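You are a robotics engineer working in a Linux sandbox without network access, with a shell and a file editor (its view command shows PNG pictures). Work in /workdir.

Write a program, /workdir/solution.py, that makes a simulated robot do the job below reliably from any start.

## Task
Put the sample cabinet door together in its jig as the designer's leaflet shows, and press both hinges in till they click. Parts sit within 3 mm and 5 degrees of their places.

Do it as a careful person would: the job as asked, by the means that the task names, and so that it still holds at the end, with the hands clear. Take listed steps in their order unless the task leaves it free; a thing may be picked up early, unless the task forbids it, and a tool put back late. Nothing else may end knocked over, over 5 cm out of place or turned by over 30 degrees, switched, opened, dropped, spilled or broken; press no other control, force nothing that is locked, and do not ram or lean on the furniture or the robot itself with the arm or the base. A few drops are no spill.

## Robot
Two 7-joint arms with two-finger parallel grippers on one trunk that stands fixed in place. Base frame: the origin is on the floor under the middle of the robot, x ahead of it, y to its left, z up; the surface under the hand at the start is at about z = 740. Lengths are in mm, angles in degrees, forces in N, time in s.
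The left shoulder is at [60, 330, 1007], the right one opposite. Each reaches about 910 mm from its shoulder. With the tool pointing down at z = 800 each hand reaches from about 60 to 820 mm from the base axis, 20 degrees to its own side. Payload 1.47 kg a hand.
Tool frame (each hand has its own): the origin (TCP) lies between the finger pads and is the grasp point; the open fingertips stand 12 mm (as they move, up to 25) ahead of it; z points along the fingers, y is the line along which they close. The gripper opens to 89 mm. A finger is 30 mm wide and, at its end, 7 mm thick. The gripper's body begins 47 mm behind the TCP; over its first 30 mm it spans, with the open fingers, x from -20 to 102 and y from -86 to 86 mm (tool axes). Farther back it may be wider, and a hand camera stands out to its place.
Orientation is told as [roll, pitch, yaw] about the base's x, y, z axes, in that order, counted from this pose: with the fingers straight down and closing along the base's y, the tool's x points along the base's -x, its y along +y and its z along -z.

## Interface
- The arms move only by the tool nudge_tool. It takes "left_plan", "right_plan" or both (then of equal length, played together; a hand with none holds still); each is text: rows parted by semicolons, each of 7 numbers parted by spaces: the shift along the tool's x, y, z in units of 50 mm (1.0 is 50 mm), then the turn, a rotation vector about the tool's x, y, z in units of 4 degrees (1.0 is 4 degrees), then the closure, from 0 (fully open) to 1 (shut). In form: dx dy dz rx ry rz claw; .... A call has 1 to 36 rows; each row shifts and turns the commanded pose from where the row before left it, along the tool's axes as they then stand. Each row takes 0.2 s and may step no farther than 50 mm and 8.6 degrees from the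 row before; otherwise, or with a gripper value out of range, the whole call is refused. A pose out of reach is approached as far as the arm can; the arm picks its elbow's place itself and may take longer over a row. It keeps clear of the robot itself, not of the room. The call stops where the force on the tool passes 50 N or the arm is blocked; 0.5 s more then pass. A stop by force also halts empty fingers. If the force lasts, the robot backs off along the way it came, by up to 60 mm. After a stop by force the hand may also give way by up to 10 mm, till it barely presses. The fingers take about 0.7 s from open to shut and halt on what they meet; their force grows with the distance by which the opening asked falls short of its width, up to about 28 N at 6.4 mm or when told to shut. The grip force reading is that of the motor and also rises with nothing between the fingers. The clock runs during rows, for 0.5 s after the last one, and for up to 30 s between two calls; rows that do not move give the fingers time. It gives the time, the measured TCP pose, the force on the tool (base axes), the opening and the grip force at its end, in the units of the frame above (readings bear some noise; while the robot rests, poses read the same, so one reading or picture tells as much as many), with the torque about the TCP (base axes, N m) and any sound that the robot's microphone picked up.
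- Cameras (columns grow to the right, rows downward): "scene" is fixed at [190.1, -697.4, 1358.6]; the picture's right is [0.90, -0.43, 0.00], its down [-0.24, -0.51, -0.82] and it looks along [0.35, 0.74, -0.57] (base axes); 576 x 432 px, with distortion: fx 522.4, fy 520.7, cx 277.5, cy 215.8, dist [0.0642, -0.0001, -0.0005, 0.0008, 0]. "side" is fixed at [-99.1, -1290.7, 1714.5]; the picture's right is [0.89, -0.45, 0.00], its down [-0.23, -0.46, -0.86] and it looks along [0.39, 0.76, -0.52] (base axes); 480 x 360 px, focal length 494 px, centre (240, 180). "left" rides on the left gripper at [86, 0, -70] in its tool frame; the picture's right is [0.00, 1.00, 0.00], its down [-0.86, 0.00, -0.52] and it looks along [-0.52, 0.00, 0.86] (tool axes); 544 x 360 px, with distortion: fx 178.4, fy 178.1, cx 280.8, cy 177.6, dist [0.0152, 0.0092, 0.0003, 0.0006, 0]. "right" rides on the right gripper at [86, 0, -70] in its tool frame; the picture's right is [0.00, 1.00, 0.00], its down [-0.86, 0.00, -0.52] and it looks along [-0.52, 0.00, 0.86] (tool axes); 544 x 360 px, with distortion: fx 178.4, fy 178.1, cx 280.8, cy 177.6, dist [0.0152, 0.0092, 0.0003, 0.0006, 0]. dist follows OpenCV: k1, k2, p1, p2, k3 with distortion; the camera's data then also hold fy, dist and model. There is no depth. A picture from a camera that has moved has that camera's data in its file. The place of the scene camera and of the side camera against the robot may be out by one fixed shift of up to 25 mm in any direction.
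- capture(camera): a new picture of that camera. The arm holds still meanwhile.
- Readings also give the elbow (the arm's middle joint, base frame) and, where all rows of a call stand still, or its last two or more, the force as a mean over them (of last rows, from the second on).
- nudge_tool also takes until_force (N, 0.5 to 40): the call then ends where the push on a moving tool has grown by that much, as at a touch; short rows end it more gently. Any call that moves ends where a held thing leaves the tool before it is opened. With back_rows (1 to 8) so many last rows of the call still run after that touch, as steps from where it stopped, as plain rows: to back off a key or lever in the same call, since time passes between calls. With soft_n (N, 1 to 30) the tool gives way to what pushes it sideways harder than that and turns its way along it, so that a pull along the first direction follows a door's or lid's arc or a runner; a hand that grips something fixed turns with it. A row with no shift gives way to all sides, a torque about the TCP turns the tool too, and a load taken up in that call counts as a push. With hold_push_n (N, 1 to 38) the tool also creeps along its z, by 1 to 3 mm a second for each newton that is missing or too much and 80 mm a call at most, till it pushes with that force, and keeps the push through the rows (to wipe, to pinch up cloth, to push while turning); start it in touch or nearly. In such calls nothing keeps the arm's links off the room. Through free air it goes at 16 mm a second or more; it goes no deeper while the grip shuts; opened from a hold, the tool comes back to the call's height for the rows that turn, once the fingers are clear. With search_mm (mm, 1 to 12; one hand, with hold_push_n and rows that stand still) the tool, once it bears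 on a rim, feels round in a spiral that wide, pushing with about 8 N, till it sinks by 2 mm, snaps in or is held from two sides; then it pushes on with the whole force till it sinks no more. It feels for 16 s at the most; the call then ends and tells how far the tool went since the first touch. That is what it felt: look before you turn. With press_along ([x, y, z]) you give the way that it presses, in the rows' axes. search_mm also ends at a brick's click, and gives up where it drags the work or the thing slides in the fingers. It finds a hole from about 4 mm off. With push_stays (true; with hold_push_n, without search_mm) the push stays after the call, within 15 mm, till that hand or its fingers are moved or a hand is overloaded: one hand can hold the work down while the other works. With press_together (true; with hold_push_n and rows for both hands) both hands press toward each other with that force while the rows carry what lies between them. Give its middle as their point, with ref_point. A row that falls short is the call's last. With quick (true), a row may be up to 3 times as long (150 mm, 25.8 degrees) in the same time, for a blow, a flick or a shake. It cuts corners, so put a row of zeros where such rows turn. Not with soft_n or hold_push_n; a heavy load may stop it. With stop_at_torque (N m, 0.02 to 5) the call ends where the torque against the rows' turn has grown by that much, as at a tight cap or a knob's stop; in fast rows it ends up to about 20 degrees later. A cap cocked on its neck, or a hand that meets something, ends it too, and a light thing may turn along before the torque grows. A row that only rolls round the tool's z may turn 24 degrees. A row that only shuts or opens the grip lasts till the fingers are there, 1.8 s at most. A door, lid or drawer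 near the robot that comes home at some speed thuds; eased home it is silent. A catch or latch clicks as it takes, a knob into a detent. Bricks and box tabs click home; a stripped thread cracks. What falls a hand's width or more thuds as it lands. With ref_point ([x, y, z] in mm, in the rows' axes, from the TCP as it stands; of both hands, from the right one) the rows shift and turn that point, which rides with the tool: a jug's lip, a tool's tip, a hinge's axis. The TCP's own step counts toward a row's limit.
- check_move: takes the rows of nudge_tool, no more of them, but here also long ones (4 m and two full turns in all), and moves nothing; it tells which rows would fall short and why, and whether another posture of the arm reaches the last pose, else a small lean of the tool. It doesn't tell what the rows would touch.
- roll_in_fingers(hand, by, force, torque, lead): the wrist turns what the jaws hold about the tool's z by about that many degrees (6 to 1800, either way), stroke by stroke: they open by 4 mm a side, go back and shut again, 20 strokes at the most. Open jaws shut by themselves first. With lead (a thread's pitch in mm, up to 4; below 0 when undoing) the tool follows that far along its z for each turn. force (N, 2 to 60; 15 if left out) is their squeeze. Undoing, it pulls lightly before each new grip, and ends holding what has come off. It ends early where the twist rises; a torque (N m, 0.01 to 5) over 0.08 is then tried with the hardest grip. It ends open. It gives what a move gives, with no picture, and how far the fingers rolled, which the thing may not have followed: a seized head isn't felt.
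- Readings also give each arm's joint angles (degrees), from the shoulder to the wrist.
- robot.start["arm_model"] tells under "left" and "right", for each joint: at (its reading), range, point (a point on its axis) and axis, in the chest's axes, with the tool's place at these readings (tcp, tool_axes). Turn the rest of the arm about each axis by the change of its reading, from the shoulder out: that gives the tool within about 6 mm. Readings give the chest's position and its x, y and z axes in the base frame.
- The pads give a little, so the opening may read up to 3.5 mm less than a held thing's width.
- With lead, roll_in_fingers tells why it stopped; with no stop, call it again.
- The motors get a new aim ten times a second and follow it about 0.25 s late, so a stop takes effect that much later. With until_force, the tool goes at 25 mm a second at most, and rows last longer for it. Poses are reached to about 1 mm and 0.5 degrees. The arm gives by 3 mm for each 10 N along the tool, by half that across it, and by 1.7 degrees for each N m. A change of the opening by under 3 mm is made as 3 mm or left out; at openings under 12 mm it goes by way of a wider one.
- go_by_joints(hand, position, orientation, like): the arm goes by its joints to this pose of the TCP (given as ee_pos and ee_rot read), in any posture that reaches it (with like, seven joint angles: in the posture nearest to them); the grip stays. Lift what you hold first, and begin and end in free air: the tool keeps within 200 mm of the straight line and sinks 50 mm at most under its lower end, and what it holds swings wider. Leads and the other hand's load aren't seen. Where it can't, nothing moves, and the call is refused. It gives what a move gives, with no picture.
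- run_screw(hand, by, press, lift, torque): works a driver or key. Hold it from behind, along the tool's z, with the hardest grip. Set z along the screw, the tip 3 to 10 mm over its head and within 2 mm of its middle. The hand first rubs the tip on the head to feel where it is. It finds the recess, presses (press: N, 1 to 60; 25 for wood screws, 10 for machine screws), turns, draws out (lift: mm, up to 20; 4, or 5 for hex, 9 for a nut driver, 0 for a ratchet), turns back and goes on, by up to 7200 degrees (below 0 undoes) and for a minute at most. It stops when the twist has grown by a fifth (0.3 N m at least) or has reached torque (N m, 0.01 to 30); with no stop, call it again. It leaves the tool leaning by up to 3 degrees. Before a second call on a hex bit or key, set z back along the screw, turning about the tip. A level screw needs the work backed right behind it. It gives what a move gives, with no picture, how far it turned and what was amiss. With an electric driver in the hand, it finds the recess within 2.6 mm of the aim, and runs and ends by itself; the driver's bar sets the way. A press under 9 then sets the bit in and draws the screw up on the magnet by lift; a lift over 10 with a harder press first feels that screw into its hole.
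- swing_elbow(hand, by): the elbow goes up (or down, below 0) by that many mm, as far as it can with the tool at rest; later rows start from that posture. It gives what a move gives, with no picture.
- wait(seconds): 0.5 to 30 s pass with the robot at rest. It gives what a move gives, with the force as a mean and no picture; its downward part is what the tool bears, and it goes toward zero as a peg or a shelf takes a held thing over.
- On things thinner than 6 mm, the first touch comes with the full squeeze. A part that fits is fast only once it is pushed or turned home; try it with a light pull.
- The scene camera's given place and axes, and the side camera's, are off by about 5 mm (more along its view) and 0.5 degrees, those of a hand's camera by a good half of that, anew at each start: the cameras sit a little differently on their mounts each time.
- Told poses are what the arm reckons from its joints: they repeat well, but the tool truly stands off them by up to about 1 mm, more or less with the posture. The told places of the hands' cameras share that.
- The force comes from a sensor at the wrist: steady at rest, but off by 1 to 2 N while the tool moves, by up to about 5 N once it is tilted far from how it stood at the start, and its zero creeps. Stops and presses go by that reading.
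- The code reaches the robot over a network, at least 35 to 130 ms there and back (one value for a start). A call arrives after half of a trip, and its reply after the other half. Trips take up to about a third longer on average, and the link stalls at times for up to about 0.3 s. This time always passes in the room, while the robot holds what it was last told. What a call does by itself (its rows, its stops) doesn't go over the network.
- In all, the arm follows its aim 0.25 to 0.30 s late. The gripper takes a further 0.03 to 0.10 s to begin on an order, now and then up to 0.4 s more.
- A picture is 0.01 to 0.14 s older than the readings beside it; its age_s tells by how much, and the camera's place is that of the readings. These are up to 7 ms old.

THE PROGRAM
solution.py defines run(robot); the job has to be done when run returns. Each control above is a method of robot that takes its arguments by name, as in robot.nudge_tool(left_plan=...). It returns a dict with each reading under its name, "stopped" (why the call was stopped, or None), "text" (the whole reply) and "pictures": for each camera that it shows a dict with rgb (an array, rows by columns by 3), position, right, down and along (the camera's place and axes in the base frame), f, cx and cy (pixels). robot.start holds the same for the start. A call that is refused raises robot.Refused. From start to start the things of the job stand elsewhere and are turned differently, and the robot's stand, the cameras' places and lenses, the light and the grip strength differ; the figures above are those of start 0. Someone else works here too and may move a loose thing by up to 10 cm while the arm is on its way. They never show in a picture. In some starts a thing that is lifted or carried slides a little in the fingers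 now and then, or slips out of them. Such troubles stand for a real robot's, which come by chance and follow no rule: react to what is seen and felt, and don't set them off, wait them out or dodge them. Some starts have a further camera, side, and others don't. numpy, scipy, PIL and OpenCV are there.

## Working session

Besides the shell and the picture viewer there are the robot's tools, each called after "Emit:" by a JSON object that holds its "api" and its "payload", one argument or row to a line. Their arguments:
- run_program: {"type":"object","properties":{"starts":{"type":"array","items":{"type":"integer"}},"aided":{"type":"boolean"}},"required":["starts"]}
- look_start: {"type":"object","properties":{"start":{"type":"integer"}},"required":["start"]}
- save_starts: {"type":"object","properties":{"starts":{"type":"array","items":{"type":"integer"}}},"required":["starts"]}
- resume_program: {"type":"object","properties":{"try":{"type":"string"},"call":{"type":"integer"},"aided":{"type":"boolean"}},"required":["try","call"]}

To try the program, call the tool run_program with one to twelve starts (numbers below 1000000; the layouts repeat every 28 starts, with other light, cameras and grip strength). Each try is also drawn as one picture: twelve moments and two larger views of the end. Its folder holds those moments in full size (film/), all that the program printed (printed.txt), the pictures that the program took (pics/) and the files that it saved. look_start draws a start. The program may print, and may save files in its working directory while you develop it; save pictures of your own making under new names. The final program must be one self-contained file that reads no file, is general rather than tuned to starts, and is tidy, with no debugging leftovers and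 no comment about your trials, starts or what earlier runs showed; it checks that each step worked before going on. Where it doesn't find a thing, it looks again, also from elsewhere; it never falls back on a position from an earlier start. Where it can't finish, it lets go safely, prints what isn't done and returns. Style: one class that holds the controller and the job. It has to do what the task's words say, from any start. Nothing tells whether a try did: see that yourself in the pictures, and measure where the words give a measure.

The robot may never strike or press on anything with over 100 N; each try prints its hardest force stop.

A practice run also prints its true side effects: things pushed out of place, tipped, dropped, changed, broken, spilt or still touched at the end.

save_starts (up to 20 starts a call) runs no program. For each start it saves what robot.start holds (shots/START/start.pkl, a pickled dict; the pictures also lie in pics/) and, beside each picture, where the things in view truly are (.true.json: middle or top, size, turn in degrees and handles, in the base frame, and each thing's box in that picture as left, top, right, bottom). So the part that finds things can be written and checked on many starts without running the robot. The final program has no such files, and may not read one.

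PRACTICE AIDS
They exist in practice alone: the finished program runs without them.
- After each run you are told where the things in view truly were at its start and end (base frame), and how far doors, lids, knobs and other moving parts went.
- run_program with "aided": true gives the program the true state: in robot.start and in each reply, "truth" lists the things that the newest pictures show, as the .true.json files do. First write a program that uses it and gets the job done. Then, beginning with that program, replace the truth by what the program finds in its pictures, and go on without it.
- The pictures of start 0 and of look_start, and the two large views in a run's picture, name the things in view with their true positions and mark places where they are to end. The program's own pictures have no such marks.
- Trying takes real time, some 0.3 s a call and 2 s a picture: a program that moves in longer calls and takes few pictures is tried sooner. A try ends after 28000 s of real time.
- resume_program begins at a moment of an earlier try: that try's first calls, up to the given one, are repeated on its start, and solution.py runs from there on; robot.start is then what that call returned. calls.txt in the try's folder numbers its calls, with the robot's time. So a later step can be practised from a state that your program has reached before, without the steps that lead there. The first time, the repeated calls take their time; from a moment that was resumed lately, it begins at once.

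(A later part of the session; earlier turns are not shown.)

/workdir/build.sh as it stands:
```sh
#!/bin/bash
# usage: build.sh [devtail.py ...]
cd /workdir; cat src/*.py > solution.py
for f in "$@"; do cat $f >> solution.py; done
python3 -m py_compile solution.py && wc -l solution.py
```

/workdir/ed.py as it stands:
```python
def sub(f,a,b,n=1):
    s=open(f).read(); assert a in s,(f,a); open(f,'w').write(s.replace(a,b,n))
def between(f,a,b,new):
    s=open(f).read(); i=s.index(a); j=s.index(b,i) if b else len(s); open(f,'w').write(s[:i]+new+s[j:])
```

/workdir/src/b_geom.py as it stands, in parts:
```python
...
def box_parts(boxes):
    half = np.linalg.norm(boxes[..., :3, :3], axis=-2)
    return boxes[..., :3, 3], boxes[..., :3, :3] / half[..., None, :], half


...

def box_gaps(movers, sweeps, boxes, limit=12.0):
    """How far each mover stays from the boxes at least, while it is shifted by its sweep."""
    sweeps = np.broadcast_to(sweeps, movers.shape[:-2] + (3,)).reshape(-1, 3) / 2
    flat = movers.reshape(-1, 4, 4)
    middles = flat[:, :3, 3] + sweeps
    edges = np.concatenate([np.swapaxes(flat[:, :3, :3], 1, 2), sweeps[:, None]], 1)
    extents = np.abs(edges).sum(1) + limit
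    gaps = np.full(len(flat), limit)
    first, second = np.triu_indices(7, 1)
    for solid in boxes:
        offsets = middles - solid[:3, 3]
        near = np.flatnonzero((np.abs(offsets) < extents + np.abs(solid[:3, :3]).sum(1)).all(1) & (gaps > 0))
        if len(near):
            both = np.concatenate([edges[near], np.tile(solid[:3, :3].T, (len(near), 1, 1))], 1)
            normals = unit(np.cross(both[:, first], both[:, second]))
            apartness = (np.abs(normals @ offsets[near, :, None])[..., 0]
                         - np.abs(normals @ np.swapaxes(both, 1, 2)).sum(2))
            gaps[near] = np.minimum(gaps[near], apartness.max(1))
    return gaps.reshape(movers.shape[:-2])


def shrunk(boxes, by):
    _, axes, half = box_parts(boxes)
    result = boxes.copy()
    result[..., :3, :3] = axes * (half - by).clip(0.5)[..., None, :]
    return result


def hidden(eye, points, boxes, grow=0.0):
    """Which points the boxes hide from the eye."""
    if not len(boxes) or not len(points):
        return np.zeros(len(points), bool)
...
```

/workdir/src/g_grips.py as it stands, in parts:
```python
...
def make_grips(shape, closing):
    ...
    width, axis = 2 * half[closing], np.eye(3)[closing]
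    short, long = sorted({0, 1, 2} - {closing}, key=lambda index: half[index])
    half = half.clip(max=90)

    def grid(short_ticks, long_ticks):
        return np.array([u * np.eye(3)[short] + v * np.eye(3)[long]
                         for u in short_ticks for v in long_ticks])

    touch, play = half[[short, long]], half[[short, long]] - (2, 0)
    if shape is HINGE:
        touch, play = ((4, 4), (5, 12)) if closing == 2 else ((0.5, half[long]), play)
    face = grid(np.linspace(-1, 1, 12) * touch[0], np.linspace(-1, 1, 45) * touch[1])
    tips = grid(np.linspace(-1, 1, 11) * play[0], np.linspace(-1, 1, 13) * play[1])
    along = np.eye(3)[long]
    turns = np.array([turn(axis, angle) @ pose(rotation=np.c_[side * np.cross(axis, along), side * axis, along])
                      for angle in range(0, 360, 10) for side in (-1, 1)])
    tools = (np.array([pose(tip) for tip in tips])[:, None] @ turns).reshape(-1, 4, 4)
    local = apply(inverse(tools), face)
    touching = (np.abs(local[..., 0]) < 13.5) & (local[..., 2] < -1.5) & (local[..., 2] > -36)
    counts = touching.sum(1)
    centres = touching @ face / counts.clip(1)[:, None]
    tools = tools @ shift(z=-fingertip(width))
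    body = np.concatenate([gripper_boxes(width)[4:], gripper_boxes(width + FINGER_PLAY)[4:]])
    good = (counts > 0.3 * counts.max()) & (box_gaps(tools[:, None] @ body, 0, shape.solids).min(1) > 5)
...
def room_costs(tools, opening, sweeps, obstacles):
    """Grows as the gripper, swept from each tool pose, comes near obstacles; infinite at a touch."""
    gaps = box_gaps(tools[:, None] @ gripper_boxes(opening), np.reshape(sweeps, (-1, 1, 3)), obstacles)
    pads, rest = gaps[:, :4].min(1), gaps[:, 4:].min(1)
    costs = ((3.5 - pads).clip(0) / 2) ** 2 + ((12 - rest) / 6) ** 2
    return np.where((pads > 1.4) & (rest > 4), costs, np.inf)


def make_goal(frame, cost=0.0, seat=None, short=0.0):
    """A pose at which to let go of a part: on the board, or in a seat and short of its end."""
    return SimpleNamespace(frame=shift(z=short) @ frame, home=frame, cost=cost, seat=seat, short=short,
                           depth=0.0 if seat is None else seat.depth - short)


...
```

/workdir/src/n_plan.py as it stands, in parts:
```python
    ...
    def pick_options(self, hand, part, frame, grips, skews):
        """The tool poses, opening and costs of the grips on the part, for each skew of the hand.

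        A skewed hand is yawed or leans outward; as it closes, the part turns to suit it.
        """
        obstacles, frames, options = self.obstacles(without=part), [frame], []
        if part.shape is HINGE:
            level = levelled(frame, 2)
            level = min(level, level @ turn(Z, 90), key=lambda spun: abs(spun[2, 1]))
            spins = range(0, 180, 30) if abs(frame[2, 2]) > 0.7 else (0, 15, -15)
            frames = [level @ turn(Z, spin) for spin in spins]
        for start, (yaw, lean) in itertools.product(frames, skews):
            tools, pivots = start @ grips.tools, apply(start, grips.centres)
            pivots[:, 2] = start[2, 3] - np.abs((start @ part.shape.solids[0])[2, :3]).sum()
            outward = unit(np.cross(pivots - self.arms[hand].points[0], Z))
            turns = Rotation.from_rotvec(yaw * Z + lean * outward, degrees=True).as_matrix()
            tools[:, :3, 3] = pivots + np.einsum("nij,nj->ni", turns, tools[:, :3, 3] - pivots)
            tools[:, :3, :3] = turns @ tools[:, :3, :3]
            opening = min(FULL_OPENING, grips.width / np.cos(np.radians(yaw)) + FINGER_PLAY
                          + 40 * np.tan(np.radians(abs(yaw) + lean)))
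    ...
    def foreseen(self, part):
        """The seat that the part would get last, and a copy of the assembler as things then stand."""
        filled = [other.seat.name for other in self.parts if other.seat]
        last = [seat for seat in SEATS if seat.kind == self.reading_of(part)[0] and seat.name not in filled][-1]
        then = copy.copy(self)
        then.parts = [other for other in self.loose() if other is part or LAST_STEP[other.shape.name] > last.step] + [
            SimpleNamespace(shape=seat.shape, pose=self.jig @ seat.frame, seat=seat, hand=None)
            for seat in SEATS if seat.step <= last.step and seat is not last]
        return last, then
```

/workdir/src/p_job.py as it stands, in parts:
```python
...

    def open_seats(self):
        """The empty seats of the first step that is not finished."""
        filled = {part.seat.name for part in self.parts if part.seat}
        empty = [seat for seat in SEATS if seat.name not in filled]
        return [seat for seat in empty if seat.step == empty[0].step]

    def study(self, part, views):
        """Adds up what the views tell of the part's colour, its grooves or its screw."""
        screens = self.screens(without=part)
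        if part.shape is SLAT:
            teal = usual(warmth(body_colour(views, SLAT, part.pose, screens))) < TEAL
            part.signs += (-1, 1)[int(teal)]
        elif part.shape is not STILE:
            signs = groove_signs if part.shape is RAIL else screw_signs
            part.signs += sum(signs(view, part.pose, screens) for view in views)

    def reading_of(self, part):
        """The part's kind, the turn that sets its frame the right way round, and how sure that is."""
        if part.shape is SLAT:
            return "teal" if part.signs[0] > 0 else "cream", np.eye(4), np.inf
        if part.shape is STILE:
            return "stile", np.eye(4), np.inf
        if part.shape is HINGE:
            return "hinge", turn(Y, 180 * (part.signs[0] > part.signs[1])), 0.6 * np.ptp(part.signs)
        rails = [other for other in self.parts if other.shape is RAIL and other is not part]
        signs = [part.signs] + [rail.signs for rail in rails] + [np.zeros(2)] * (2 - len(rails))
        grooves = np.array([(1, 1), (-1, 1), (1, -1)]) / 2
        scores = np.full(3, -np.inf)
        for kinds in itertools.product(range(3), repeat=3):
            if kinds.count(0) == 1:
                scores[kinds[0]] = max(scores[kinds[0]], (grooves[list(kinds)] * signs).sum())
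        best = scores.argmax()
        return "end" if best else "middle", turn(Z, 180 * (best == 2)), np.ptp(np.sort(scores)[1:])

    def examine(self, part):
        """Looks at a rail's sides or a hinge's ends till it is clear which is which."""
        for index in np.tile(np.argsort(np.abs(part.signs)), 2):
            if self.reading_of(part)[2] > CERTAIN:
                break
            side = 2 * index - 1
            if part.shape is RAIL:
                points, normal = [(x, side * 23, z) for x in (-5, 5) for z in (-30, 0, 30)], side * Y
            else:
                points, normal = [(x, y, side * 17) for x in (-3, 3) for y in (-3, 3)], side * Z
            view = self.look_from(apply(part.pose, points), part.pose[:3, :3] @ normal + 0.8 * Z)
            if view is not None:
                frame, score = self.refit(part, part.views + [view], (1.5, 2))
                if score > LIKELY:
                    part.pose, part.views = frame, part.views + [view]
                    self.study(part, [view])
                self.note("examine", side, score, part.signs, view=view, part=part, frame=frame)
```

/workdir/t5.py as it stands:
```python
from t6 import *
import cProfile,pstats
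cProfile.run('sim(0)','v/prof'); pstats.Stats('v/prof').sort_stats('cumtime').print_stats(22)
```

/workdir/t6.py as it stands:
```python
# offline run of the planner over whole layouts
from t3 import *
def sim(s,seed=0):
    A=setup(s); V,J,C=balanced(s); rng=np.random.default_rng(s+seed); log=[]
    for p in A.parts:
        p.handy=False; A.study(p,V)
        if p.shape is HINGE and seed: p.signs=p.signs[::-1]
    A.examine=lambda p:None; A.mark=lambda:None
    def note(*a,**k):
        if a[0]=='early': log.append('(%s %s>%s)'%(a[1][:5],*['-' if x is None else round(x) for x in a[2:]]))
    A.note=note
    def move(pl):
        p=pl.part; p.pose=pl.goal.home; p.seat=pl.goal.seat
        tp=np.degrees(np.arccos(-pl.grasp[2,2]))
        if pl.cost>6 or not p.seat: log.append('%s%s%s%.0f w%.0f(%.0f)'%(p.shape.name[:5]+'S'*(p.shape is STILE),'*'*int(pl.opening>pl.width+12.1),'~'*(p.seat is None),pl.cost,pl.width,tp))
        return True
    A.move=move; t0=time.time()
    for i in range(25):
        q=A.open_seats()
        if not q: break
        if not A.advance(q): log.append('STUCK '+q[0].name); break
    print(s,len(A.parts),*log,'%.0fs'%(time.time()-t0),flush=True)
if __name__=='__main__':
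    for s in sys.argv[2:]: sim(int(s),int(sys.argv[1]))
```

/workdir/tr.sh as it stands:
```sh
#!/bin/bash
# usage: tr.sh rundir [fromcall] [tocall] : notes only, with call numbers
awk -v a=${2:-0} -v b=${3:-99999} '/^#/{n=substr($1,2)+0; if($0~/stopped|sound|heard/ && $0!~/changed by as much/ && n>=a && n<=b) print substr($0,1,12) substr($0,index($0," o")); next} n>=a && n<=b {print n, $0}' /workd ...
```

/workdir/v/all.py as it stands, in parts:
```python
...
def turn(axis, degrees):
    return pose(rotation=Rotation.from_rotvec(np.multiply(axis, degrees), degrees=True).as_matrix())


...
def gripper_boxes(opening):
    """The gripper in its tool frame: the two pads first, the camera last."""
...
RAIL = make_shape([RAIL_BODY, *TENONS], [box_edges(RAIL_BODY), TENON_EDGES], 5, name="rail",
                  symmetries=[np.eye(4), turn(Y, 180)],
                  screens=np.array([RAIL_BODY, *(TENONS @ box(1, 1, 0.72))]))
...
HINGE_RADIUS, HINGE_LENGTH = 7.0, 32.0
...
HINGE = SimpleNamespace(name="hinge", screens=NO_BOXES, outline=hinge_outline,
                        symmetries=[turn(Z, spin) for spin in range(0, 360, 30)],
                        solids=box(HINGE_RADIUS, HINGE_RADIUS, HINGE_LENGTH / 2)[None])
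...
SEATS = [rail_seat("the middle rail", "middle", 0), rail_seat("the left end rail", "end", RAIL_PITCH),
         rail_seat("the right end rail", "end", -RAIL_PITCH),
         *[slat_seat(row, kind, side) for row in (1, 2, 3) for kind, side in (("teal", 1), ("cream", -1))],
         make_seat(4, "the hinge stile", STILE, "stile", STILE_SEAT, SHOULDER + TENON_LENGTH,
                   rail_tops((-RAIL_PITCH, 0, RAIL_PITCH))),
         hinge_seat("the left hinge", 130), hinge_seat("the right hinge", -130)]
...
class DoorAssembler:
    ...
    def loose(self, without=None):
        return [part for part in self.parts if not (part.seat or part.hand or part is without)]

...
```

```bash
cd /workdir && python3 - <<'E'
from ed import *
between('src/b_geom.py','def box_gaps','def shrunk','''def box_gaps(movers, sweeps, boxes, limit=12.0):
    """How far each mover stays from the boxes at least, while it is shifted by its sweep."""
    sweeps = np.broadcast_to(sweeps, movers.shape[:-2] + (3,)).reshape(-1, 3, 1) / 2
    flat = movers.reshape(-1, 4, 4)[:, :3]
    spans = np.concatenate([flat[..., :3], sweeps, flat[..., 3:] + sweeps], 2).T.astype(np.float32, order="C")
    extents = np.abs(spans[:4]).sum(0) + limit
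    low, high = spans[4] - extents, spans[4] + extents
    lowest, highest = low.min(1, initial=np.inf), high.max(1, initial=-np.inf)
    gaps = np.full(len(flat), limit)
    first, second = np.triu_indices(4, 1)[0], np.triu_indices(4, 1)[1]
    for centre, axes, half in zip(*(values.astype(np.float32) for values in box_parts(boxes))):
        bottom, top = centre - np.abs(axes) @ half, centre + np.abs(axes) @ half
        if (bottom > highest).any() or (top < lowest).any():
            continue
        near = np.flatnonzero(((low < top[:, None]) & (high > bottom[:, None])).all(0) & (gaps > 0))
        local = axes.T @ spans[..., near]
        edges, offsets = local[:4], local[4] - (centre @ axes)[:, None]
        beyond = np.abs(offsets) - half[:, None]
        faces = (beyond - np.abs(edges).sum(0)).max(0)
        open_cases = (faces < gaps[near]) & (beyond.max(0) > 0) & ((beyond > -50).sum(0) > 1)
        edges, offsets = edges[..., open_cases], offsets[:, open_cases]
        normals = np.concatenate([np.cross(edges[first], edges[second], axis=1)]
                                 + [np.cross(axis, edges, axisb=1, axisc=1) for axis in np.eye(3, dtype=np.float32)])
        reach = half @ np.abs(normals) + sum(np.abs((normals * edge).sum(1)) for edge in edges)
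        others = (np.abs((normals * offsets).sum(1)) - reach) / np.sqrt((normals ** 2).sum(1) + 1e-6)
        faces[open_cases] = np.maximum(faces[open_cases], others.max(0))
        gaps[near] = np.minimum(gaps[near], faces)
    return gaps.reshape(movers.shape[:-2])


''')
g='src/g_grips.py'
between(g,'''    gaps = box_gaps(tools[:, None] @ gripper_boxes(opening), np.reshape''','def make_goal','''    solids, costs = gripper_boxes(opening), np.zeros(len(tools))
    sweeps = np.broadcast_to(sweeps, (len(tools), 3))
    for pieces, least, enough, scale in ((solids[:4], 1.4, 3.5, 2), (solids[4:], 4, 12.0, 6)):
        live = np.flatnonzero(np.isfinite(costs))
        gaps = box_gaps(tools[live, None] @ pieces, sweeps[live, None], obstacles, enough).min(1)
        costs[live] += np.where(gaps > least, ((enough - gaps) / scale) ** 2, np.inf)
    return costs


''')
sub(g,'''    touch, play = half[[short, long]], half[[short, long]] - (2, 0)
    if shape is HINGE:
        touch, play = ((4, 4), (5, 12)) if closing == 2 else ((0.5, half[long]), play)
''','''    touch, play, angles = half[[short, long]], half[[short, long]] - (2, 0), range(0, 360, 10)
    if shape is HINGE and closing == 2:
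        touch, play, angles = (4, 4), (5, 12), (90,)
    elif shape is HINGE:
        touch[0] = 0.5
''')
sub(g,'for angle in range(0, 360, 10) for side','for angle in angles for side')
sub('src/n_plan.py','''            spins = range(0, 180, 30) if abs(frame[2, 2]) > 0.7 else (0, 15, -15)
''','''            spins = range(0, 180, 30) if abs(frame[2, 2]) > 0.7 else (0, 15, -15)
            spins = range(0, 360, 15) if grips.width == HINGE_LENGTH else spins
''')
E
sed -i 's/tp=np.degrees(np.arccos(-pl.grasp\[2,2\]))/tp=np.degrees(np.arccos(min(1,-pl.grasp[2,2])))/' t6.py
OMP_NUM_THREADS=1 timeout 500 python3 t5.py | cut -c1-140 | tail -31
```

```text
         26034110 function calls (26033359 primitive calls) in 47.277 seconds

   Ordered by: cumulative time
   List reduced from 417 to 22 due to restriction <22>

   ncalls  tottime  percall  cumtime  percall filename:lineno(function)
        1    0.000    0.000   47.277   47.277 {built-in method builtins.exec}
        1    0.000    0.000   47.277   47.277 <string>:1(<module>)
        1    0.000    0.000   47.277   47.277 /workdir/t6.py:3(sim)
       13    0.001    0.000   47.134    3.626 /workdir/v/all.py:2007(advance)
      194    0.035    0.000   46.388    0.239 /workdir/v/all.py:1457(plans)
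       56    0.004    0.000   35.407    0.632 /workdir/v/all.py:1482(direct_plan)
       13    0.001    0.000   31.626    2.433 /workdir/v/all.py:1977(early_plan)
     8508    0.852    0.000   25.956    0.003 /workdir/v/all.py:1014(room_costs)
    23219    7.959    0.000   23.693    0.001 /workdir/v/all.py:111(box_gaps)
       15    0.000    0.000   21.855    1.457 /workdir/v/all.py:1523(plan)
      209    0.706    0.003   18.626    0.089 /workdir/v/all.py:1393(pick_options)
        3    0.001    0.000   18.153    6.051 /workdir/v/all.py:1510(staging_plan)
      418    0.210    0.001   15.971    0.038 /workdir/v/all.py:1444(add_reach)
       11    0.003    0.000   15.438    1.403 /workdir/v/all.py:1996(next_plan)
      187    0.020    0.000   15.014    0.080 /workdir/v/all.py:1379(reach_costs)
      189    0.019    0.000   13.064    0.069 /workdir/v/all.py:1212(postures)
      209    0.849    0.004   11.747    0.056 /workdir/v/all.py:1426(place_options)
2684/1968    0.003    0.000   10.994    0.006 {built-in method builtins.min}
      156    0.000    0.000   10.992    0.070 /workdir/v/all.py:1031(cheapest)
      318    0.001    0.000   10.990    0.035 /workdir/v/all.py:1032(<genexpr>)
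      446    1.846    0.004   10.162    0.023 /workdir/v/all.py:266(solve_joints)
  1819962    8.722    0.000    8.722    0.000 {method 'reduce' of 'numpy.ufunc' objects}
```

```bash
cd /workdir && sed -i 's/    first, second = np.triu_indices(4, 1)\[0\], np.triu_indices(4, 1)\[1\]/    first, second = np.triu_indices(4, 1)/' src/b_geom.py && (OMP_NUM_THREADS=1 timeout 570 python3 t6.py 0 $(seq 0 2 27) > v/o1.txt 2>&1 & sleep 2; OMP_NUM_THREADS=1 timeout 570 python3 t6.py 0 $(seq 1 2 27) > v/o2.txt 2>&1; wait); sort -n v/o1.txt v/o2.txt
```

```text
                           ~~~^^^^^^^^^^^^^^^^^^^^^^^^^
                 ~~~~~~~~~~~~~^^^^^^
           ~~~~~~~~~^^^
           ~~~~~~~~~~~~~~~^^^^^^^
           ~~~~~~~~~~~~~~~~~~~~~~~~~~~~~~~~~~~~~~~~~~~~~~~~~~~~~~~~~~~~~~~~~~~~~~~~~~~~~~~~~~~~~~~~~~~~~^^^^
    for s in sys.argv[2:]: sim(int(s),int(sys.argv[1]))
    if not A.advance(q): log.append('STUCK '+q[0].name); break
    last = [seat for seat in SEATS if seat.kind == self.reading_of(part)[0] and seat.name not in filled][-1]
    plan = self.early_plan(seats) or self.next_plan(seats)
    seat, then = self.foreseen(part)
  File "/workdir/t6.py", line 21, in sim
  File "/workdir/t6.py", line 24, in <module>
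  File "/workdir/v/all.py", line 1547, in foreseen
  File "/workdir/v/all.py", line 1982, in early_plan
  File "/workdir/v/all.py", line 2013, in advance
0 12 (rail 9>4) (hinge 12>7) hinge~7 w14(0) 38s
IndexError: list index out of range
Traceback (most recent call last):
1 11 (hinge 10>7) hinge~9 w32(15) STUCK the right hinge 44s
2 11 (rail 9>3) rail*6 w45(27) slat8 w8(20) STUCK the right hinge 33s
3 12 (rail 20>20) rail*20 w45(20) slat8 w8(20) 41s
4 12 (hinge 8>8) hinge~8 w32(0) 49s
5 12 STUCK the left end rail 8s
6 12 (hinge 8>7) hinge~8 w32(0) 42s
7 12 (hinge 8>8) hinge~8 w32(0) 50s
8 12 (rail ->6) STUCK the right end rail 11s
9 12 (hinge 9>9) hinge*~9 w32(0) 48s
10 12 28s
11 12 STUCK the right end rail 7s
13 12 (rail 11>3) hinge6 w14(10) 28s
15 12 (hinge 9>8) STUCK the left end rail 19s
17 11 (slat 11>-) (hinge 7>-) slat10 w8(30) slat*11 w8(22) hinge~7 w32(0) STUCK the left hinge 80s
19 12 (slat 13>-) (hinge 8>8) (hinge ->9) hinge~9 w14(10) STUCK the right end rail 53s
21 12 (hinge 7>7) (hinge 9>9) hinge~7 w32(15) hinge~9 w32(60) 74s
23 12 STUCK the left end rail 7s
25 12 (hinge 8>7) rail*10 w45(20) slat8 w8(20) hinge~8 w32(0) 57s
27 12 (rail ->4) (hinge 8>8) STUCK the left end rail 25s
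```

```bash
cd /workdir && python3 - <<'E'
from ed import *
between('src/p_job.py','''        rails = [other for other in self.parts if other.shape is RAIL''','''    def examine''','''        rails = [part] + [other for other in self.loose(part) if other.shape is RAIL]
        wanted = [seat.kind for seat in self.empty_seats() if seat.shape is RAIL]
        signs = [rail.signs for rail in rails] + [np.zeros(2)] * (len(wanted) - len(rails))
        grooves = np.array([(1, 1), (-1, 1), (1, -1)]) / 2
        scores = np.full(3, -np.inf)
        for kinds in itertools.product(range(3), repeat=len(signs)):
            if kinds.count(0) == wanted.count("middle"):
                scores[kinds[0]] = max(scores[kinds[0]], (grooves[list(kinds)] * signs).sum())
        best = scores.argmax()
        return "end" if best else "middle", turn(Z, 180 * (best == 2)), np.ptp(np.sort(scores)[1:])

''')
between('src/p_job.py','''    def open_seats''','''    def study''','''    def empty_seats(self):
        filled = {part.seat.name for part in self.parts if part.seat}
        return [seat for seat in SEATS if seat.name not in filled]

    def open_seats(self):
        """The empty seats of the first step that is not finished."""
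        empty = self.empty_seats()
        return [seat for seat in empty if seat.step == empty[0].step]

''')
n='src/n_plan.py'
sub(n,'''        filled = [other.seat.name for other in self.parts if other.seat]
        last = [seat for seat in SEATS if seat.kind == self.reading_of(part)[0] and seat.name not in filled][-1]
''','''        last = [seat for seat in SEATS if seat.kind == self.reading_of(part)[0]
                and (seat.shape is not RAIL or any(seat is empty for empty in self.empty_seats()))][-1]
''')
r='src/r_job.py'
sub(r,'''        filled = {part.seat.name for part in self.parts if part.seat}
        undone = [seat.name for seat in SEATS if seat.name not in filled]
''','''        undone = [seat.name for seat in self.empty_seats()]
''')
E
(OMP_NUM_THREADS=1 timeout 570 python3 t6.py 0 8 12 14 16 18 20 22 24 26 > v/o1.txt 2>&1 & sleep 2; OMP_NUM_THREADS=1 timeout 570 python3 t6.py 0 5 11 15 19 23 27 > v/o2.txt 2>&1; wait); cat v/o1.txt v/o2.txt
```

```text
8 12 (rail ->6) hinge*7 w14(0) 31s
12 12 (slat 13>-) (rail ->-) (rail ->-) (rail ->-) hingeS~1 w22(0) slat10 w8(30) slat*13 w8(10) 82s
14 12 (rail 18>16) rail*8 w45(4) rail*16 w45(30) slat8 w8(20) 37s
16 12 slat8 w8(20) 32s
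18 12 (hinge 8>8) rail7 w45(50) hinge7 w14(20) hinge~7 w32(0) 44s
20 12 15s
22 12 (rail 27>27) rail*28 w45(40) hinge8 w14(10) 35s
24 12 hinge*10 w14(10) 21s
26 12 hinge*10 w14(10) 22s
5 12 hinge*7 w14(20) 29s
11 12 rail*8 w45(30) slat8 w8(20) hinge*7 w14(0) 39s
15 12 (hinge 9>8) hinge~9 w14(10) 44s
19 12 (slat 13>-) (hinge 8>8) (hinge ->9) hinge~9 w14(10) rail*6 w45(24) slat10 w8(30) slat*13 w8(10) hinge~7 w32(30) 90s
23 12 hinge*6 w14(10) 23s
27 12 (rail ->4) (hinge 8>8) slat8 w8(20) hinge~7 w32(0) 49s
```

```bash
cd /workdir && ./build.sh dev/log.py
```

```text
2144 solution.py
```

Emit:
{"api": "run_program", "payload": {
  "starts": [3,4,12,19,21,22],
  "aided": true
}}

```text
start 3: the program ran to its end; ended at 687 s after 470 calls; force stops 0; side effects: none; picture: runs/022_start3/film.png
truly, at the start (base frame, mm): end rail middle [801.0, -250.0, 760.0], turned 17.0 degrees; middle rail middle [559.0, -300.0, 760.0], turned 18.0 degrees; end rail middle [798.0, -82.0, 760.0], turned -5.0 degrees; beadboard slat middle [485.0, 280.0, 769.0], turned -90.0 degrees; beadboard slat middle [593.0, 280.0, 769.0], turned -90.0 degrees; beadboard slat middle [755.0, 280.0, 769.0], turned -90.0 degrees; beadboard slat middle [539.0, 280.0, 769.0], turned -90.0 degrees; beadboard slat middle [647.0, 280.0, 769.0], turned -90.0 degrees; beadboard slat middle [701.0, 280.0, 769.0], turned -90.0 degrees; hinge stile middle [495.0, -30.0, 771.0], turned -89.0 degrees; barrel hinge middle [538.0, -458.0, 747.0], turned 55.0 degrees; barrel hinge middle [724.0, -381.0, 756.0], turned 128.0 degrees; knob stile middle [600.0, -30.0, 771.0], turned -90.0 degrees; door kit board middle [625.0, -30.0, 756.0], turned -90.0 degrees
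truly, at the end (base frame, mm): end rail middle [616.0, 147.0, 847.0], turned -90.0 degrees; middle rail middle [615.0, -31.0, 847.0], turned -90.0 degrees; end rail middle [616.0, -208.0, 847.0], turned 90.0 degrees; beadboard slat middle [615.0, 58.0, 806.0], turned -90.0 degrees; beadboard slat middle [615.0, 58.0, 846.0], turned -90.0 degrees; beadboard slat middle [616.0, 57.0, 886.0], turned -90.0 degrees; beadboard slat middle [615.0, -120.0, 806.0], turned -90.0 degrees; beadboard slat middle [615.0, -119.0, 886.0], turned -90.0 degrees; beadboard slat middle [615.0, -119.0, 846.0], turned 90.0 degrees; hinge stile middle [616.0, -31.0, 923.0], turned -90.0 degrees; barrel hinge middle [616.0, -161.0, 947.0], turned -84.0 degrees; barrel hinge middle [616.0, 99.0, 947.0], turned 168.0 degrees
truly, parts that move: drink can ring pull turns from 0 (shut) to 100 (open) degrees: -0 at the start, -0 to -0 on the way, -0 at the end
The door is assembled.

start 4: the program ran to its end; ended at 1432 s after 820 calls; force stops 0; side effects: none; picture: runs/022_start4/film.png
truly, at the start (base frame, mm): end rail middle [652.0, -324.0, 760.0], turned 75.0 degrees; middle rail middle [679.0, -41.0, 760.0], turned 118.0 degrees; end rail middle [686.0, -243.0, 760.0], turned -144.0 degrees; beadboard slat middle [385.0, 330.0, 769.0], turned -90.0 degrees; beadboard slat middle [493.0, 330.0, 769.0], turned -90.0 degrees; beadboard slat middle [655.0, 330.0, 769.0], turned -90.0 degrees; beadboard slat middle [439.0, 330.0, 769.0], turned -90.0 degrees; beadboard slat middle [547.0, 330.0, 769.0], turned -90.0 degrees; beadboard slat middle [601.0, 330.0, 769.0], turned -90.0 degrees; hinge stile middle [395.0, 20.0, 771.0], turned -89.0 degrees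; barrel hinge middle [408.0, -381.0, 747.0], turned 178.0 degrees; barrel hinge middle [599.0, -40.0, 756.0], turned -73.0 degrees; knob stile middle [500.0, 20.0, 771.0], turned -90.0 degrees; door kit board middle [525.0, 20.0, 756.0], turned -90.0 degrees
truly, at the end (base frame, mm): end rail middle [514.0, -158.0, 847.0], turned 90.0 degrees; middle rail middle [515.0, 20.0, 847.0], turned -91.0 degrees; end rail middle [515.0, 197.0, 847.0], turned -90.0 degrees; beadboard slat middle [515.0, 109.0, 886.0], turned -90.0 degrees; beadboard slat middle [515.0, 109.0, 846.0], turned -90.0 degrees; beadboard slat middle [515.0, 108.0, 806.0], turned -90.0 degrees; beadboard slat middle [515.0, -70.0, 806.0], turned -90.0 degrees; beadboard slat middle [515.0, -69.0, 846.0], turned -90.0 degrees; beadboard slat middle [601.0, 341.0, 769.0], turned -90.0 degrees; hinge stile middle [395.0, 20.0, 771.0], turned -89.0 degrees; barrel hinge middle [408.0, -381.0, 747.0], turned 178.0 degrees; barrel hinge middle [599.0, -40.0, 756.0], turned -73.0 degrees; knob stile middle [500.0, 20.0, 771.0], turned -90.0 degrees
SETBACK
SETBACK
SETBACK
SETBACK
SETBACK
SETBACK
Not in place: the cream slat of row 3, the hinge stile, the left hinge, the right hinge

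start 12: the program ran to its end; ended at 779 s after 490 calls; force stops 0; side effects: none; picture: runs/022_start12/film.png
truly, at the start (base frame, mm): end rail middle [507.0, -117.0, 760.0], turned 177.0 degrees; middle rail middle [456.0, -184.0, 755.0], turned -149.0 degrees; end rail middle [815.0, -100.0, 760.0], turned -121.0 degrees; beadboard slat middle [535.0, 330.0, 769.0], turned -90.0 degrees; beadboard slat middle [643.0, 330.0, 769.0], turned -90.0 degrees; beadboard slat middle [805.0, 330.0, 769.0], turned -90.0 degrees; beadboard slat middle [589.0, 330.0, 769.0], turned -90.0 degrees; beadboard slat middle [697.0, 330.0, 769.0], turned -90.0 degrees; beadboard slat middle [751.0, 330.0, 769.0], turned -90.0 degrees; hinge stile middle [545.0, 20.0, 771.0], turned -89.0 degrees; barrel hinge middle [513.0, -415.0, 747.0], turned -93.0 degrees; barrel hinge middle [711.0, -273.0, 756.0], turned 101.0 degrees; knob stile middle [650.0, 20.0, 771.0], turned -90.0 degrees
truly, at the end (base frame, mm): end rail middle [666.0, 198.0, 847.0], turned -90.0 degrees; middle rail middle [665.0, 20.0, 847.0], turned 90.0 degrees; end rail middle [665.0, -158.0, 847.0], turned 90.0 degrees; beadboard slat middle [666.0, 109.0, 806.0], turned -90.0 degrees; beadboard slat middle [666.0, 108.0, 846.0], turned -90.0 degrees; beadboard slat middle [665.0, 108.0, 886.0], turned -90.0 degrees; beadboard slat middle [665.0, -69.0, 806.0], turned 90.0 degrees; beadboard slat middle [665.0, -70.0, 886.0], turned -90.0 degrees; beadboard slat middle [665.0, -69.0, 846.0], turned 90.0 degrees; hinge stile middle [665.0, 20.0, 923.0], turned -90.0 degrees; barrel hinge middle [665.0, -110.0, 947.0], turned -147.0 degrees; barrel hinge middle [666.0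, 150.0, 947.0], turned 167.0 degrees
truly, parts that move: drink can ring pull turns from 0 (shut) to 100 (open) degrees: -0 at the start, -0 to -0 on the way, -0 at the end
The door is assembled.

start 19: the program ran to its end; ended at 1375 s after 818 calls; force stops 0; side effects: none; picture: runs/022_start19/film.png
truly, at the start (base frame, mm): end rail middle [733.0, -352.0, 760.0], turned -99.0 degrees; middle rail middle [506.0, -365.0, 760.0], turned -87.0 degrees; end rail middle [601.0, -242.0, 769.0], turned -176.0 degrees; beadboard slat middle [535.0, 330.0, 769.0], turned -90.0 degrees; beadboard slat middle [643.0, 330.0, 769.0], turned -90.0 degrees; beadboard slat middle [805.0, 330.0, 769.0], turned -90.0 degrees; beadboard slat middle [589.0, 330.0, 769.0], turned -90.0 degrees; beadboard slat middle [697.0, 330.0, 769.0], turned -90.0 degrees; beadboard slat middle [751.0, 330.0, 769.0], turned -90.0 degrees; hinge stile middle [538.0, 44.0, 771.0], turned -100.0 degrees; barrel hinge middle [745.0, -30.0, 756.0], turned 50.0 degrees; barrel hinge middle [813.0, -212.0, 756.0], turned 141.0 degrees; knob stile middle [650.0, 20.0, 771.0], turned -90.0 degrees
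truly, at the end (base frame, mm): end rail middle [747.0, -348.0, 764.0], turned -98.0 degrees; middle rail middle [673.0, 26.0, 855.0], turned -89.0 degrees; end rail middle [613.0, -239.0, 769.0], turned -175.0 degrees; beadboard slat middle [538.0, 332.0, 769.0], turned -89.0 degrees; beadboard slat middle [646.0, 334.0, 769.0], turned -89.0 degrees; beadboard slat middle [808.0, 336.0, 769.0], turned -89.0 degrees; beadboard slat middle [592.0, 333.0, 769.0], turned -89.0 degrees; beadboard slat middle [700.0, 334.0, 769.0], turned -89.0 degrees; beadboard slat middle [754.0, 335.0, 769.0], turned -89.0 degrees; hinge stile middle [546.0, 46.0, 771.0], turned -99.0 degrees; barrel hinge middle [577.0, -119.0, 756.0], turned -119.0 degrees; barrel hinge middle [823.0, -208.0, 756.0], turned -123.0 degrees
truly, parts that move: drink can ring pull turns from 0 (shut) to 100 (open) degrees: -0 at the start, -0 to -0 on the way, -0 at the end
SETBACK
SETBACK
SETBACK
SETBACK
SETBACK
SETBACK
Not in place: the middle rail, the left end rail, the right end rail, the teal slat of row 1, the cream slat of row 1, the teal slat of row 2, the cream slat of row 2, the teal slat of row 3, the cream slat of row 3, the hinge stile, the left hinge, the right hinge

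start 21: the program ran to its end; ended at 1412 s after 807 calls; force stops 0; side effects: none; picture: runs/022_start21/film.png
truly, at the start (base frame, mm): end rail middle [805.0, -200.0, 760.0], turned 2.0 degrees; middle rail middle [687.0, -337.0, 757.0], turned -111.0 degrees; end rail middle [515.0, -185.0, 780.0], turned -19.0 degrees; beadboard slat middle [485.0, 380.0, 769.0], turned -90.0 degrees; beadboard slat middle [593.0, 380.0, 769.0], turned -90.0 degrees; beadboard slat middle [755.0, 380.0, 769.0], turned -90.0 degrees; beadboard slat middle [539.0, 380.0, 769.0], turned -90.0 degrees; beadboard slat middle [647.0, 380.0, 769.0], turned -90.0 degrees; beadboard slat middle [701.0, 380.0, 769.0], turned -90.0 degrees; hinge stile middle [495.0, 70.0, 771.0], turned -89.0 degrees; barrel hinge middle [555.0, -29.0, 756.0], turned -15.0 degrees; barrel hinge middle [788.0, -35.0, 756.0], turned 82.0 degrees; knob stile middle [600.0, 70.0, 771.0], turned -90.0 degrees; door kit board middle [625.0, 70.0, 756.0], turned -90.0 degrees
truly, at the end (base frame, mm): end rail middle [616.0, 248.0, 847.0], turned -90.0 degrees; middle rail middle [616.0, 70.0, 847.0], turned 90.0 degrees; end rail middle [615.0, -108.0, 847.0], turned 89.0 degrees; beadboard slat middle [615.0, 159.0, 846.0], turned -90.0 degrees; beadboard slat middle [615.0, 160.0, 806.0], turned -90.0 degrees; beadboard slat middle [616.0, 158.0, 886.0], turned -90.0 degrees; beadboard slat middle [616.0, -20.0, 886.0], turned -90.0 degrees; beadboard slat middle [616.0, -20.0, 846.0], turned -90.0 degrees; beadboard slat middle [615.0, -18.0, 806.0], turned -90.0 degrees; hinge stile middle [616.0, 70.0, 923.0], turned -90.0 degrees; barrel hinge middle [616.0,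 200.0, 947.0], turned 111.0 degrees; barrel hinge middle [616.0, -60.0, 947.0], turned 101.0 degrees
truly, parts that move: drink can ring pull turns from 0 (shut) to 100 (open) degrees: -0 at the start, -0 to -0 on the way, -0 at the end
SETBACK
SETBACK
SETBACK
SETBACK
The door is assembled.

start 22: the program ran to its end; ended at 713 s after 442 calls; force stops 0; side effects: none; picture: runs/022_start22/film.png
truly, at the start (base frame, mm): end rail middle [615.0, -404.0, 760.0], turned 7.0 degrees; middle rail middle [591.0, -171.0, 771.0], turned 18.0 degrees; end rail middle [687.0, -182.0, 760.0], turned 168.0 degrees; beadboard slat middle [385.0, 280.0, 769.0], turned -90.0 degrees; beadboard slat middle [493.0, 280.0, 769.0], turned -90.0 degrees; beadboard slat middle [655.0, 280.0, 769.0], turned -90.0 degrees; beadboard slat middle [439.0, 280.0, 769.0], turned -90.0 degrees; beadboard slat middle [547.0, 280.0, 769.0], turned -90.0 degrees; beadboard slat middle [601.0, 280.0, 769.0], turned -90.0 degrees; hinge stile middle [395.0, -30.0, 771.0], turned -89.0 degrees; barrel hinge middle [636.0, -108.0, 756.0], turned -114.0 degrees; barrel hinge middle [286.0, -284.0, 747.0], turned -174.0 degrees; knob stile middle [500.0, -30.0, 771.0], turned -90.0 degrees; door kit board middle [525.0, -30.0, 756.0], turned -90.0 degrees
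truly, at the end (base frame, mm): end rail middle [516.0, 147.0, 847.0], turned -90.0 degrees; middle rail middle [515.0, -30.0, 847.0], turned -90.0 degrees; end rail middle [515.0, -207.0, 847.0], turned 90.0 degrees; beadboard slat middle [516.0, 58.0, 886.0], turned -90.0 degrees; beadboard slat middle [516.0, 59.0, 846.0], turned -90.0 degrees; beadboard slat middle [515.0, 58.0, 806.0], turned -90.0 degrees; beadboard slat middle [515.0, -119.0, 886.0], turned -90.0 degrees; beadboard slat middle [515.0, -119.0, 846.0], turned -90.0 degrees; beadboard slat middle [515.0, -118.0, 806.0], turned -90.0 degrees; hinge stile middle [516.0, -30.0, 923.0], turned -90.0 degrees; barrel hinge middle [516.0, 100.0, 947.0], turned -179.0 degrees; barrel hinge middle [515.0, -160.0, 947.0], turned -132.0 degrees; knob stile middle [500.0, -30.0, 771.0], turned -90.0 degrees
truly, parts that move: drink can ring pull turns from 0 (shut) to 100 (open) degrees: -0 at the start, -0 to -0 on the way, -0 at the end
The door is assembled.
```

```bash
cd /workdir && W=170 ./tr.sh 022_start19 | grep -v -E 'stock|checkpoint' | head -90
```

```text
28 early slat 10.38 None
30 examine -1 0.91 [0. 0.]
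34 examine 1 0.81 [0. -1.]
38 examine -1 0.82 [0. -1.]
41 examine 1 0.82 [0. -2.]
41 early hinge 7.58 7.61
44 examine -1 0.80 [0. 0.]
46 examine 1 0.80 [0. 1.]
48 examine -1 0.79 [0. 1.]
51 examine 1 0.82 [0. 0.68]
51 early hinge None 8.82
51 plan right hinge None 8.82 [2.03 0.56 6.23] 0.00 14.00 [0.98 0. -0.17 -22.68 0. 7.02] [0. 0.68]
#54 t127/183 o27.3 [17 44 4 73 -2 63 -79] dq 94 stopped (right hand): the held thing left the tool; the commanded pose is now the measured one
54 left inf
54 SETBACK
83 jig moved [8.7 4.49 -0.06 -0. 0. 0.02] [0.7 0.7]
83 in seat the middle rail 0.15
83 in seat the left end rail 0.00
83 in seat the right end rail 0.06
83 early slat 12.91 None
83 early hinge 7.58 7.63
89 examine -1 0.69 [-0.45 0.68]
93 examine 1 0.69 [-0.45 -0.32]
101 examine -1 0.74 [-0.45 -0.32]
107 examine 1 0.75 [-0.45 -1.32]
107 early hinge None 10.00
107 plan right hinge None 10.00 [2.42 1.46 6.12] 0.00 14.00 [0.98 0. -0.17 -22.68 0. 9.69] [-0.45 -1.32]
111 pick 40.00 0.93 [0.73 0.35 -0. ] 0.03
113 pick 0 0.94 [0.2 0.27 -0. ] 0.29
121 grip1 0.80 [1.94 -0.09 0.53 -0.01 -0.21 -0. ] T[1.1 1. 2.8] tilt 90/90
123 grip1 0.79 [0.44 -0.09 -0.23 -0.01 -0.13 -0. ] T[0.6 0.8 1.4] tilt 90/90
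124 left inf
131 SETBACK
160 jig moved [0.05 -0.09 0.06 0. 0. -0. ] [0.69 0.69]
160 in seat the middle rail 0.00
160 in seat the left end rail 0.07
160 in seat the right end rail 0.02
160 early slat 12.90 None
160 early hinge 7.57 7.61
165 examine 1 0.68 [-1.44 -2.25]
168 examine -1 0.75 [-1.44 -2.25]
171 examine 1 0.77 [-1.44 -1.25]
178 examine -1 0.78 [-1.44 -1.25]
178 early hinge None 11.30
178 plan right hinge None 11.30 [3.25 1.55 6.49] 0.00 14.00 [0.94 0. -0.34 -23.55 0. -2.09] [-1.44 -1.25]
186 pick 40.00 0.90 [-0.11 -0.41 0. ] -0.22
188 pick 0 0.92 [-0.4 -0.47 0. ] -0.49
194 grip1 0.68 [-0.84 0.08 -0.21 -0.01 0.87 -0. ] T[0.8 -0.4 0.1] tilt 90/89
196 grip1 0.61 [-1.4 -0.03 -0.61 0. 1.09 0. ] T[-0.3 -0.5 -0.7] tilt 90/89
198 feel -2.00 -0.15 [-1.5 -1.1 3.5] [0. 0.] False
198 left -0.15
201 staged 0.95
205 examine -1 0.88 [1.9 3.28]
205 plan right rail the middle rail 2.67 [1.96 0. 0.71] 0 45.00 [0.87 -0. -0.5 -13.08 -0. -23.96] [1.9 3.28]
210 pick 40.00 0.87 [0.21 -0.08 0.45] 0.11
212 pick 0 0.84 [0.11 -0.15 0.08] 0.11
220 grip1 0.80 [-0.5 0.17 0.28 -0.2 0.08 0.08] T[-0.2 0. 1.2] tilt 180/0
220 sight 0.79 300 [0.16 -0.21 0.01] -0.05
222 grip1 0.77 [-0.07 -0.04 -0.04 -0.07 0.1 0.05] T[0.4 -0.3 0.3] tilt 180/1
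222 sight 0.76 601 [0.23 -0.18 0.18] -0.02
224 feel 16.00 17.36 [-0.3 -1.1 2. ] [0. 0.] False
225 feel 13.70 17.39 [-1.9 -1.7 6.5] [0. -0.39] False
226 feel 11.40 17.35 [-1.4 -0.5 7.9] [-0.67 -0.98] False
227 feel 11.40 17.35 [-1.3 -0.6 8.1] [-1.16 -0.98] False
228 feel 11.40 17.35 [-1.4 -0.5 8.1] [-1.61 -0.98] False
230 grip1 0.76 [-0.02 -0.04 0.03 -0.01 0.03 0.05] T[0.8 0. 0.7] tilt 180/0
232 feel 15.35 17.47 [-0.6 -0.4 3. ] [-2.1 -0.98] False
233 feel 13.05 17.50 [-2.3 -1.3 6.4] [-2.1 -0.98] False
234 feel 10.75 17.44 [-1.7 -1.2 8.1] [-2.9 -1.43] False
235 feel 10.75 17.44 [-1.9 -1.2 8.1] [-3.49 -1.85] False
236 feel 10.75 17.48 [-0.3 0.2 8.1] [-4. -2.27] False
238 grip1 0.77 [0.03 -0.02 0.06 0.03 0. 0. ] T[0.6 0.2 0.9] tilt 180/0
240 feel 15.48 18.17 [4.4 0.5 1.2] [-4. -2.27] False
241 feel 13.18 17.97 [2.1 -0.8 4.3] [-3.2 -2.27] False
242 feel 10.88 17.39 [1.6 -1.5 7. ] [-2.47 -2.55] False
243 feel 10.88 17.39 [1.8 -1.2 6.7] [-1.91 -3.08] False
244 feel 8 17.39 [-0.9 -1.8 10.1] [-1.28 -3.5 ] False
245 feel 8 17.41 [0.9 -0.6 8.6] [-1.59 -4. ] False
246 feel 8 17.39 [-0.6 -0.7 9.9] [-1.28 -4. ] False
248 grip1 0.75 [0.02 -0.03 -0.04 0.03 -0.16 0. ] T[0.5 -0.3 0.9] tilt 179/1
250 feel 15.39 17.72 [1.3 0.3 3.1] [-1.28 -4. ] False
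251 feel 13.09 17.72 [-1.5 -1.3 6.4] [-0.82 -4. ] False
252 feel 10.79 17.66 [-1.8 -1.8 9.8] [-1.35 -4. ] False
253 feel 10.79 17.69 [-1.5 -1.6 9.7] [-1.98 -4. ] False
254 feel 10.79 17.71 [0. -0.8 9. ] [-2.5 -4. ] False
256 grip1 0.76 [-0.01 -0.01 0. 0.02 0.02 0. ] T[0.2 0.2 1. ] tilt 180/0
262 grip2 0.82 [0.06 0.04 -0.17 0.03 0.07 0.02] T[0.2 0.1 0.9] tilt 180/0
264 feel 15.71 17.73 [1.8 0.1 2.8] [-2.5 -4. ] False
265 feel 13.41 17.73 [-0.9 -1.2 5.8] [-1.87 -4. ] False
266 feel 11.11 17.65 [-1.5 -2.4 8.5] [-2.19 -4. ] False
```

```bash
cd /workdir && W=170 ./tr.sh 022_start4 290 620| grep -v -E 'checkpoint|in seat' | head -50; echo; W=170 ./tr.sh 022_start21 | grep -v -E 'checkpoint|in seat|stock|jig' | grep -B7 SETBACK
```

```text
290 feel 68.40 69.45 [-0.1 -0.1 0.3] [0. 0.] False
291 feel 43.40 44.85 [0.1 -0.2 0.5] [0. 0.] False
292 feel 18.40 20.65 [0.2 -0.1 0.2] [0. 0.] False
293 feel 8 9.55 [0. -0.5 0.3] [0. 0.] False
294 feel 5.70 7.55 [-0.3 -0.2 0.3] [0. 0.] False
295 feel 3.40 5.45 [-0.2 -0.1 0.4] [0. 0.] False
296 feel 1.10 3.15 [0.1 -0.2 0.3] [0. 0.] False
297 feel -1.20 1.15 [0.1 -0.2 0.3] [0. 0.] False
298 feel -3.50 -0.85 [0. 0.1 0.4] [0. 0.] False
299 feel -5.80 -0.95 [-0.7 0.5 4. ] [0. 0.] False
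299 left -0.95
302 seated 0.95
302 plan left slat the cream slat of row 2 1.72 [1.47 0.04 0.21] 0 8.00 [0. -0. -1. 0. 0. 21.27] [-2. -2.]
305 pick 40.00 0.97 [0.24 0.14 -0.07] 0.05
307 pick 0 0.98 [0.35 0.11 1.07] 0.01
313 grip1 0.79 [0.1 1.04 -0.07 -0.04 0.1 0.06] T[-0.2 -0.3 -0.5] tilt 0/0
313 sight 0.82 68 [-0.34 -0.42 0.08] -0.04
315 grip1 0.77 [0.17 1.23 -0.07 -0.13 0.03 -0.01] T[0.5 -0.2 -3.3] tilt 0/0
315 sight 0.81 134 [-0.34 -0.32 0.19] -0.06
317 feel 73.00 72.13 [0.1 0. 0.3] [0. 0.] False
318 feel 70.70 70.53 [0.2 -0.1 0.5] [0. 0.] False
319 feel 68.40 68.03 [0. 0. 0.3] [0. 0.] False
320 feel 43.40 43.43 [0.3 -0.1 0.3] [0. 0.] False
321 feel 18.40 18.33 [0.2 0.2 0.4] [0. 0.] False
322 feel 8 9.03 [0.2 0. 0.4] [0. 0.] False
323 feel 5.70 6.73 [0.3 -0.2 0.1] [0. 0.] False
324 feel 3.40 4.53 [-0.1 -0.3 0.3] [0. 0.] False
325 feel 1.10 3.43 [-0.2 0. 2.5] [0. 0.] False
326 feel -1.20 3.33 [-0.7 0.7 5.7] [0. 0.] False
328 grip1 0.70 [0.03 0. 0. 0.01 0.01 0.05] T[0.5 0.9 -3. ] tilt 0/0
330 feel 1.33 3.03 [-0.1 0. 1.7] [0. 0.] False
331 feel -0.97 3.03 [-0.6 0.9 5.2] [0. 0.] False
332 feel -0.97 3.03 [-0.6 0.6 5.2] [0. 0.31] False
334 grip1 0.70 [0.12 -0. -0.04 -0.01 0.02 -0.07] T[-0. 0.9 -3.7] tilt 0/0
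336 feel 1.03 3.83 [1.6 -0.3 2.6] [0. 0.31] False
337 feel -1.27 3.33 [0.9 0.6 5.4] [0.56 0.31] False
338 feel -1.27 3.33 [0.1 1. 5.9] [0.87 0.31] False
339 feel -1.27 3.33 [0.1 0.8 5.8] [0.87 0.66] False
341 grip1 0.74 [0.1 -0. -0.03 -0.01 0.02 -0.05] T[0.4 0.7 -3.1] tilt 0/0
343 feel 1.33 3.73 [-0.3 -0.4 2.1] [0.87 0.94] False
344 feel -0.97 3.43 [-0.8 0.2 5.4] [0.87 0.94] False
345 feel -0.97 3.53 [-0.6 0.2 5.6] [0.59 0.94] False
347 grip1 0.68 [-0.06 -0. 0.03 0.01 -0.01 0.05] T[0.3 0.9 -3.8] tilt 0/0
349 feel 1.53 3.43 [0.2 -0.2 1.1] [0.59 0.94] False
350 feel -0.77 3.33 [-0.3 0.3 4. ] [0.59 0.94] False
352 grip1 0.78 [-0. -0. 0.01 0.01 -0. 0.04] T[0.4 1. -3.8] tilt 0/0
354 feel 1.33 3.73 [-1. -0.2 1.4] [0.59 0.94] False
355 feel -0.97 3.63 [-1.1 0.4 3.7] [0.24 0.94] False
356 feel -0.97 3.63 [-1.2 0.2 3.6] [-0.14 0.94] False
357 feel -0.97 3.33 [-0.5 -0.1 3.8] [-0.56 0.94] False

329 feel -3.50 -0.79 [-0.4 0.2 3.1] [0. 0.] False
329 left -0.79
332 seated 0.97
332 plan left slat the cream slat of row 3 2.17 [1.86 0.01 0.29] 0 8.00 [-0. -0. -1. -0. 12.17 21.27] [-1. -1.]
336 pick 40.00 0.96 [0.25 -0.59 0.65] -0.05
338 pick 0 0.96 [0.32 -0.71 1.1 ] 0.03
339 left inf
339 SETBACK
391 early hinge 7.54 7.49
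391 early hinge 8.97 9.03
391 plan left slat the cream slat of row 3 2.41 [2. 0.01 0.4 ] 0 8.00 [0. -0.17 -0.98 0. 4.32 24.49] [-2. -2.]
401 pick 40.00 0.98 [-0.04 -0.01 -0.46] 0.05
403 pick 0 0.98 [0.05 -0.42 0.92] 0.11
407 left inf
413 SETBACK
--
542 feel -1.20 1.71 [-0.5 1.9 4.7] [0. 0.] False
542 left 1.71
545 seated 0.98
545 plan right hinge None 7.12 [1.58 0.1 5.45] 0.00 32.00 [-1. 0. 0. 22.65 6. 0. ] [1.63 -0.97]
551 pick 40.00 0.67 [0.74 -2.29 -0. ] 0.51
553 pick 0 0.34 [0.51 -2.03 2.71] -0.72
553 left inf
553 SETBACK
--
625 feel -4.30 -4.74 [-0.1 0.3 0.3] [0. 0.] False
625 left -4.74
628 staged 0.75
628 plan right hinge None 11.52 [2.37 1.46 7.69] 0.00 32.00 [-1. 0. -0. 23.65 10. -0. ] [2. 0.]
633 pick 40.00 0.78 [1.05 -0.05 0. ] 0.99
635 pick 0 0.76 [1.23 -0.55 0. ] 1.40
636 left inf
636 SETBACK
```

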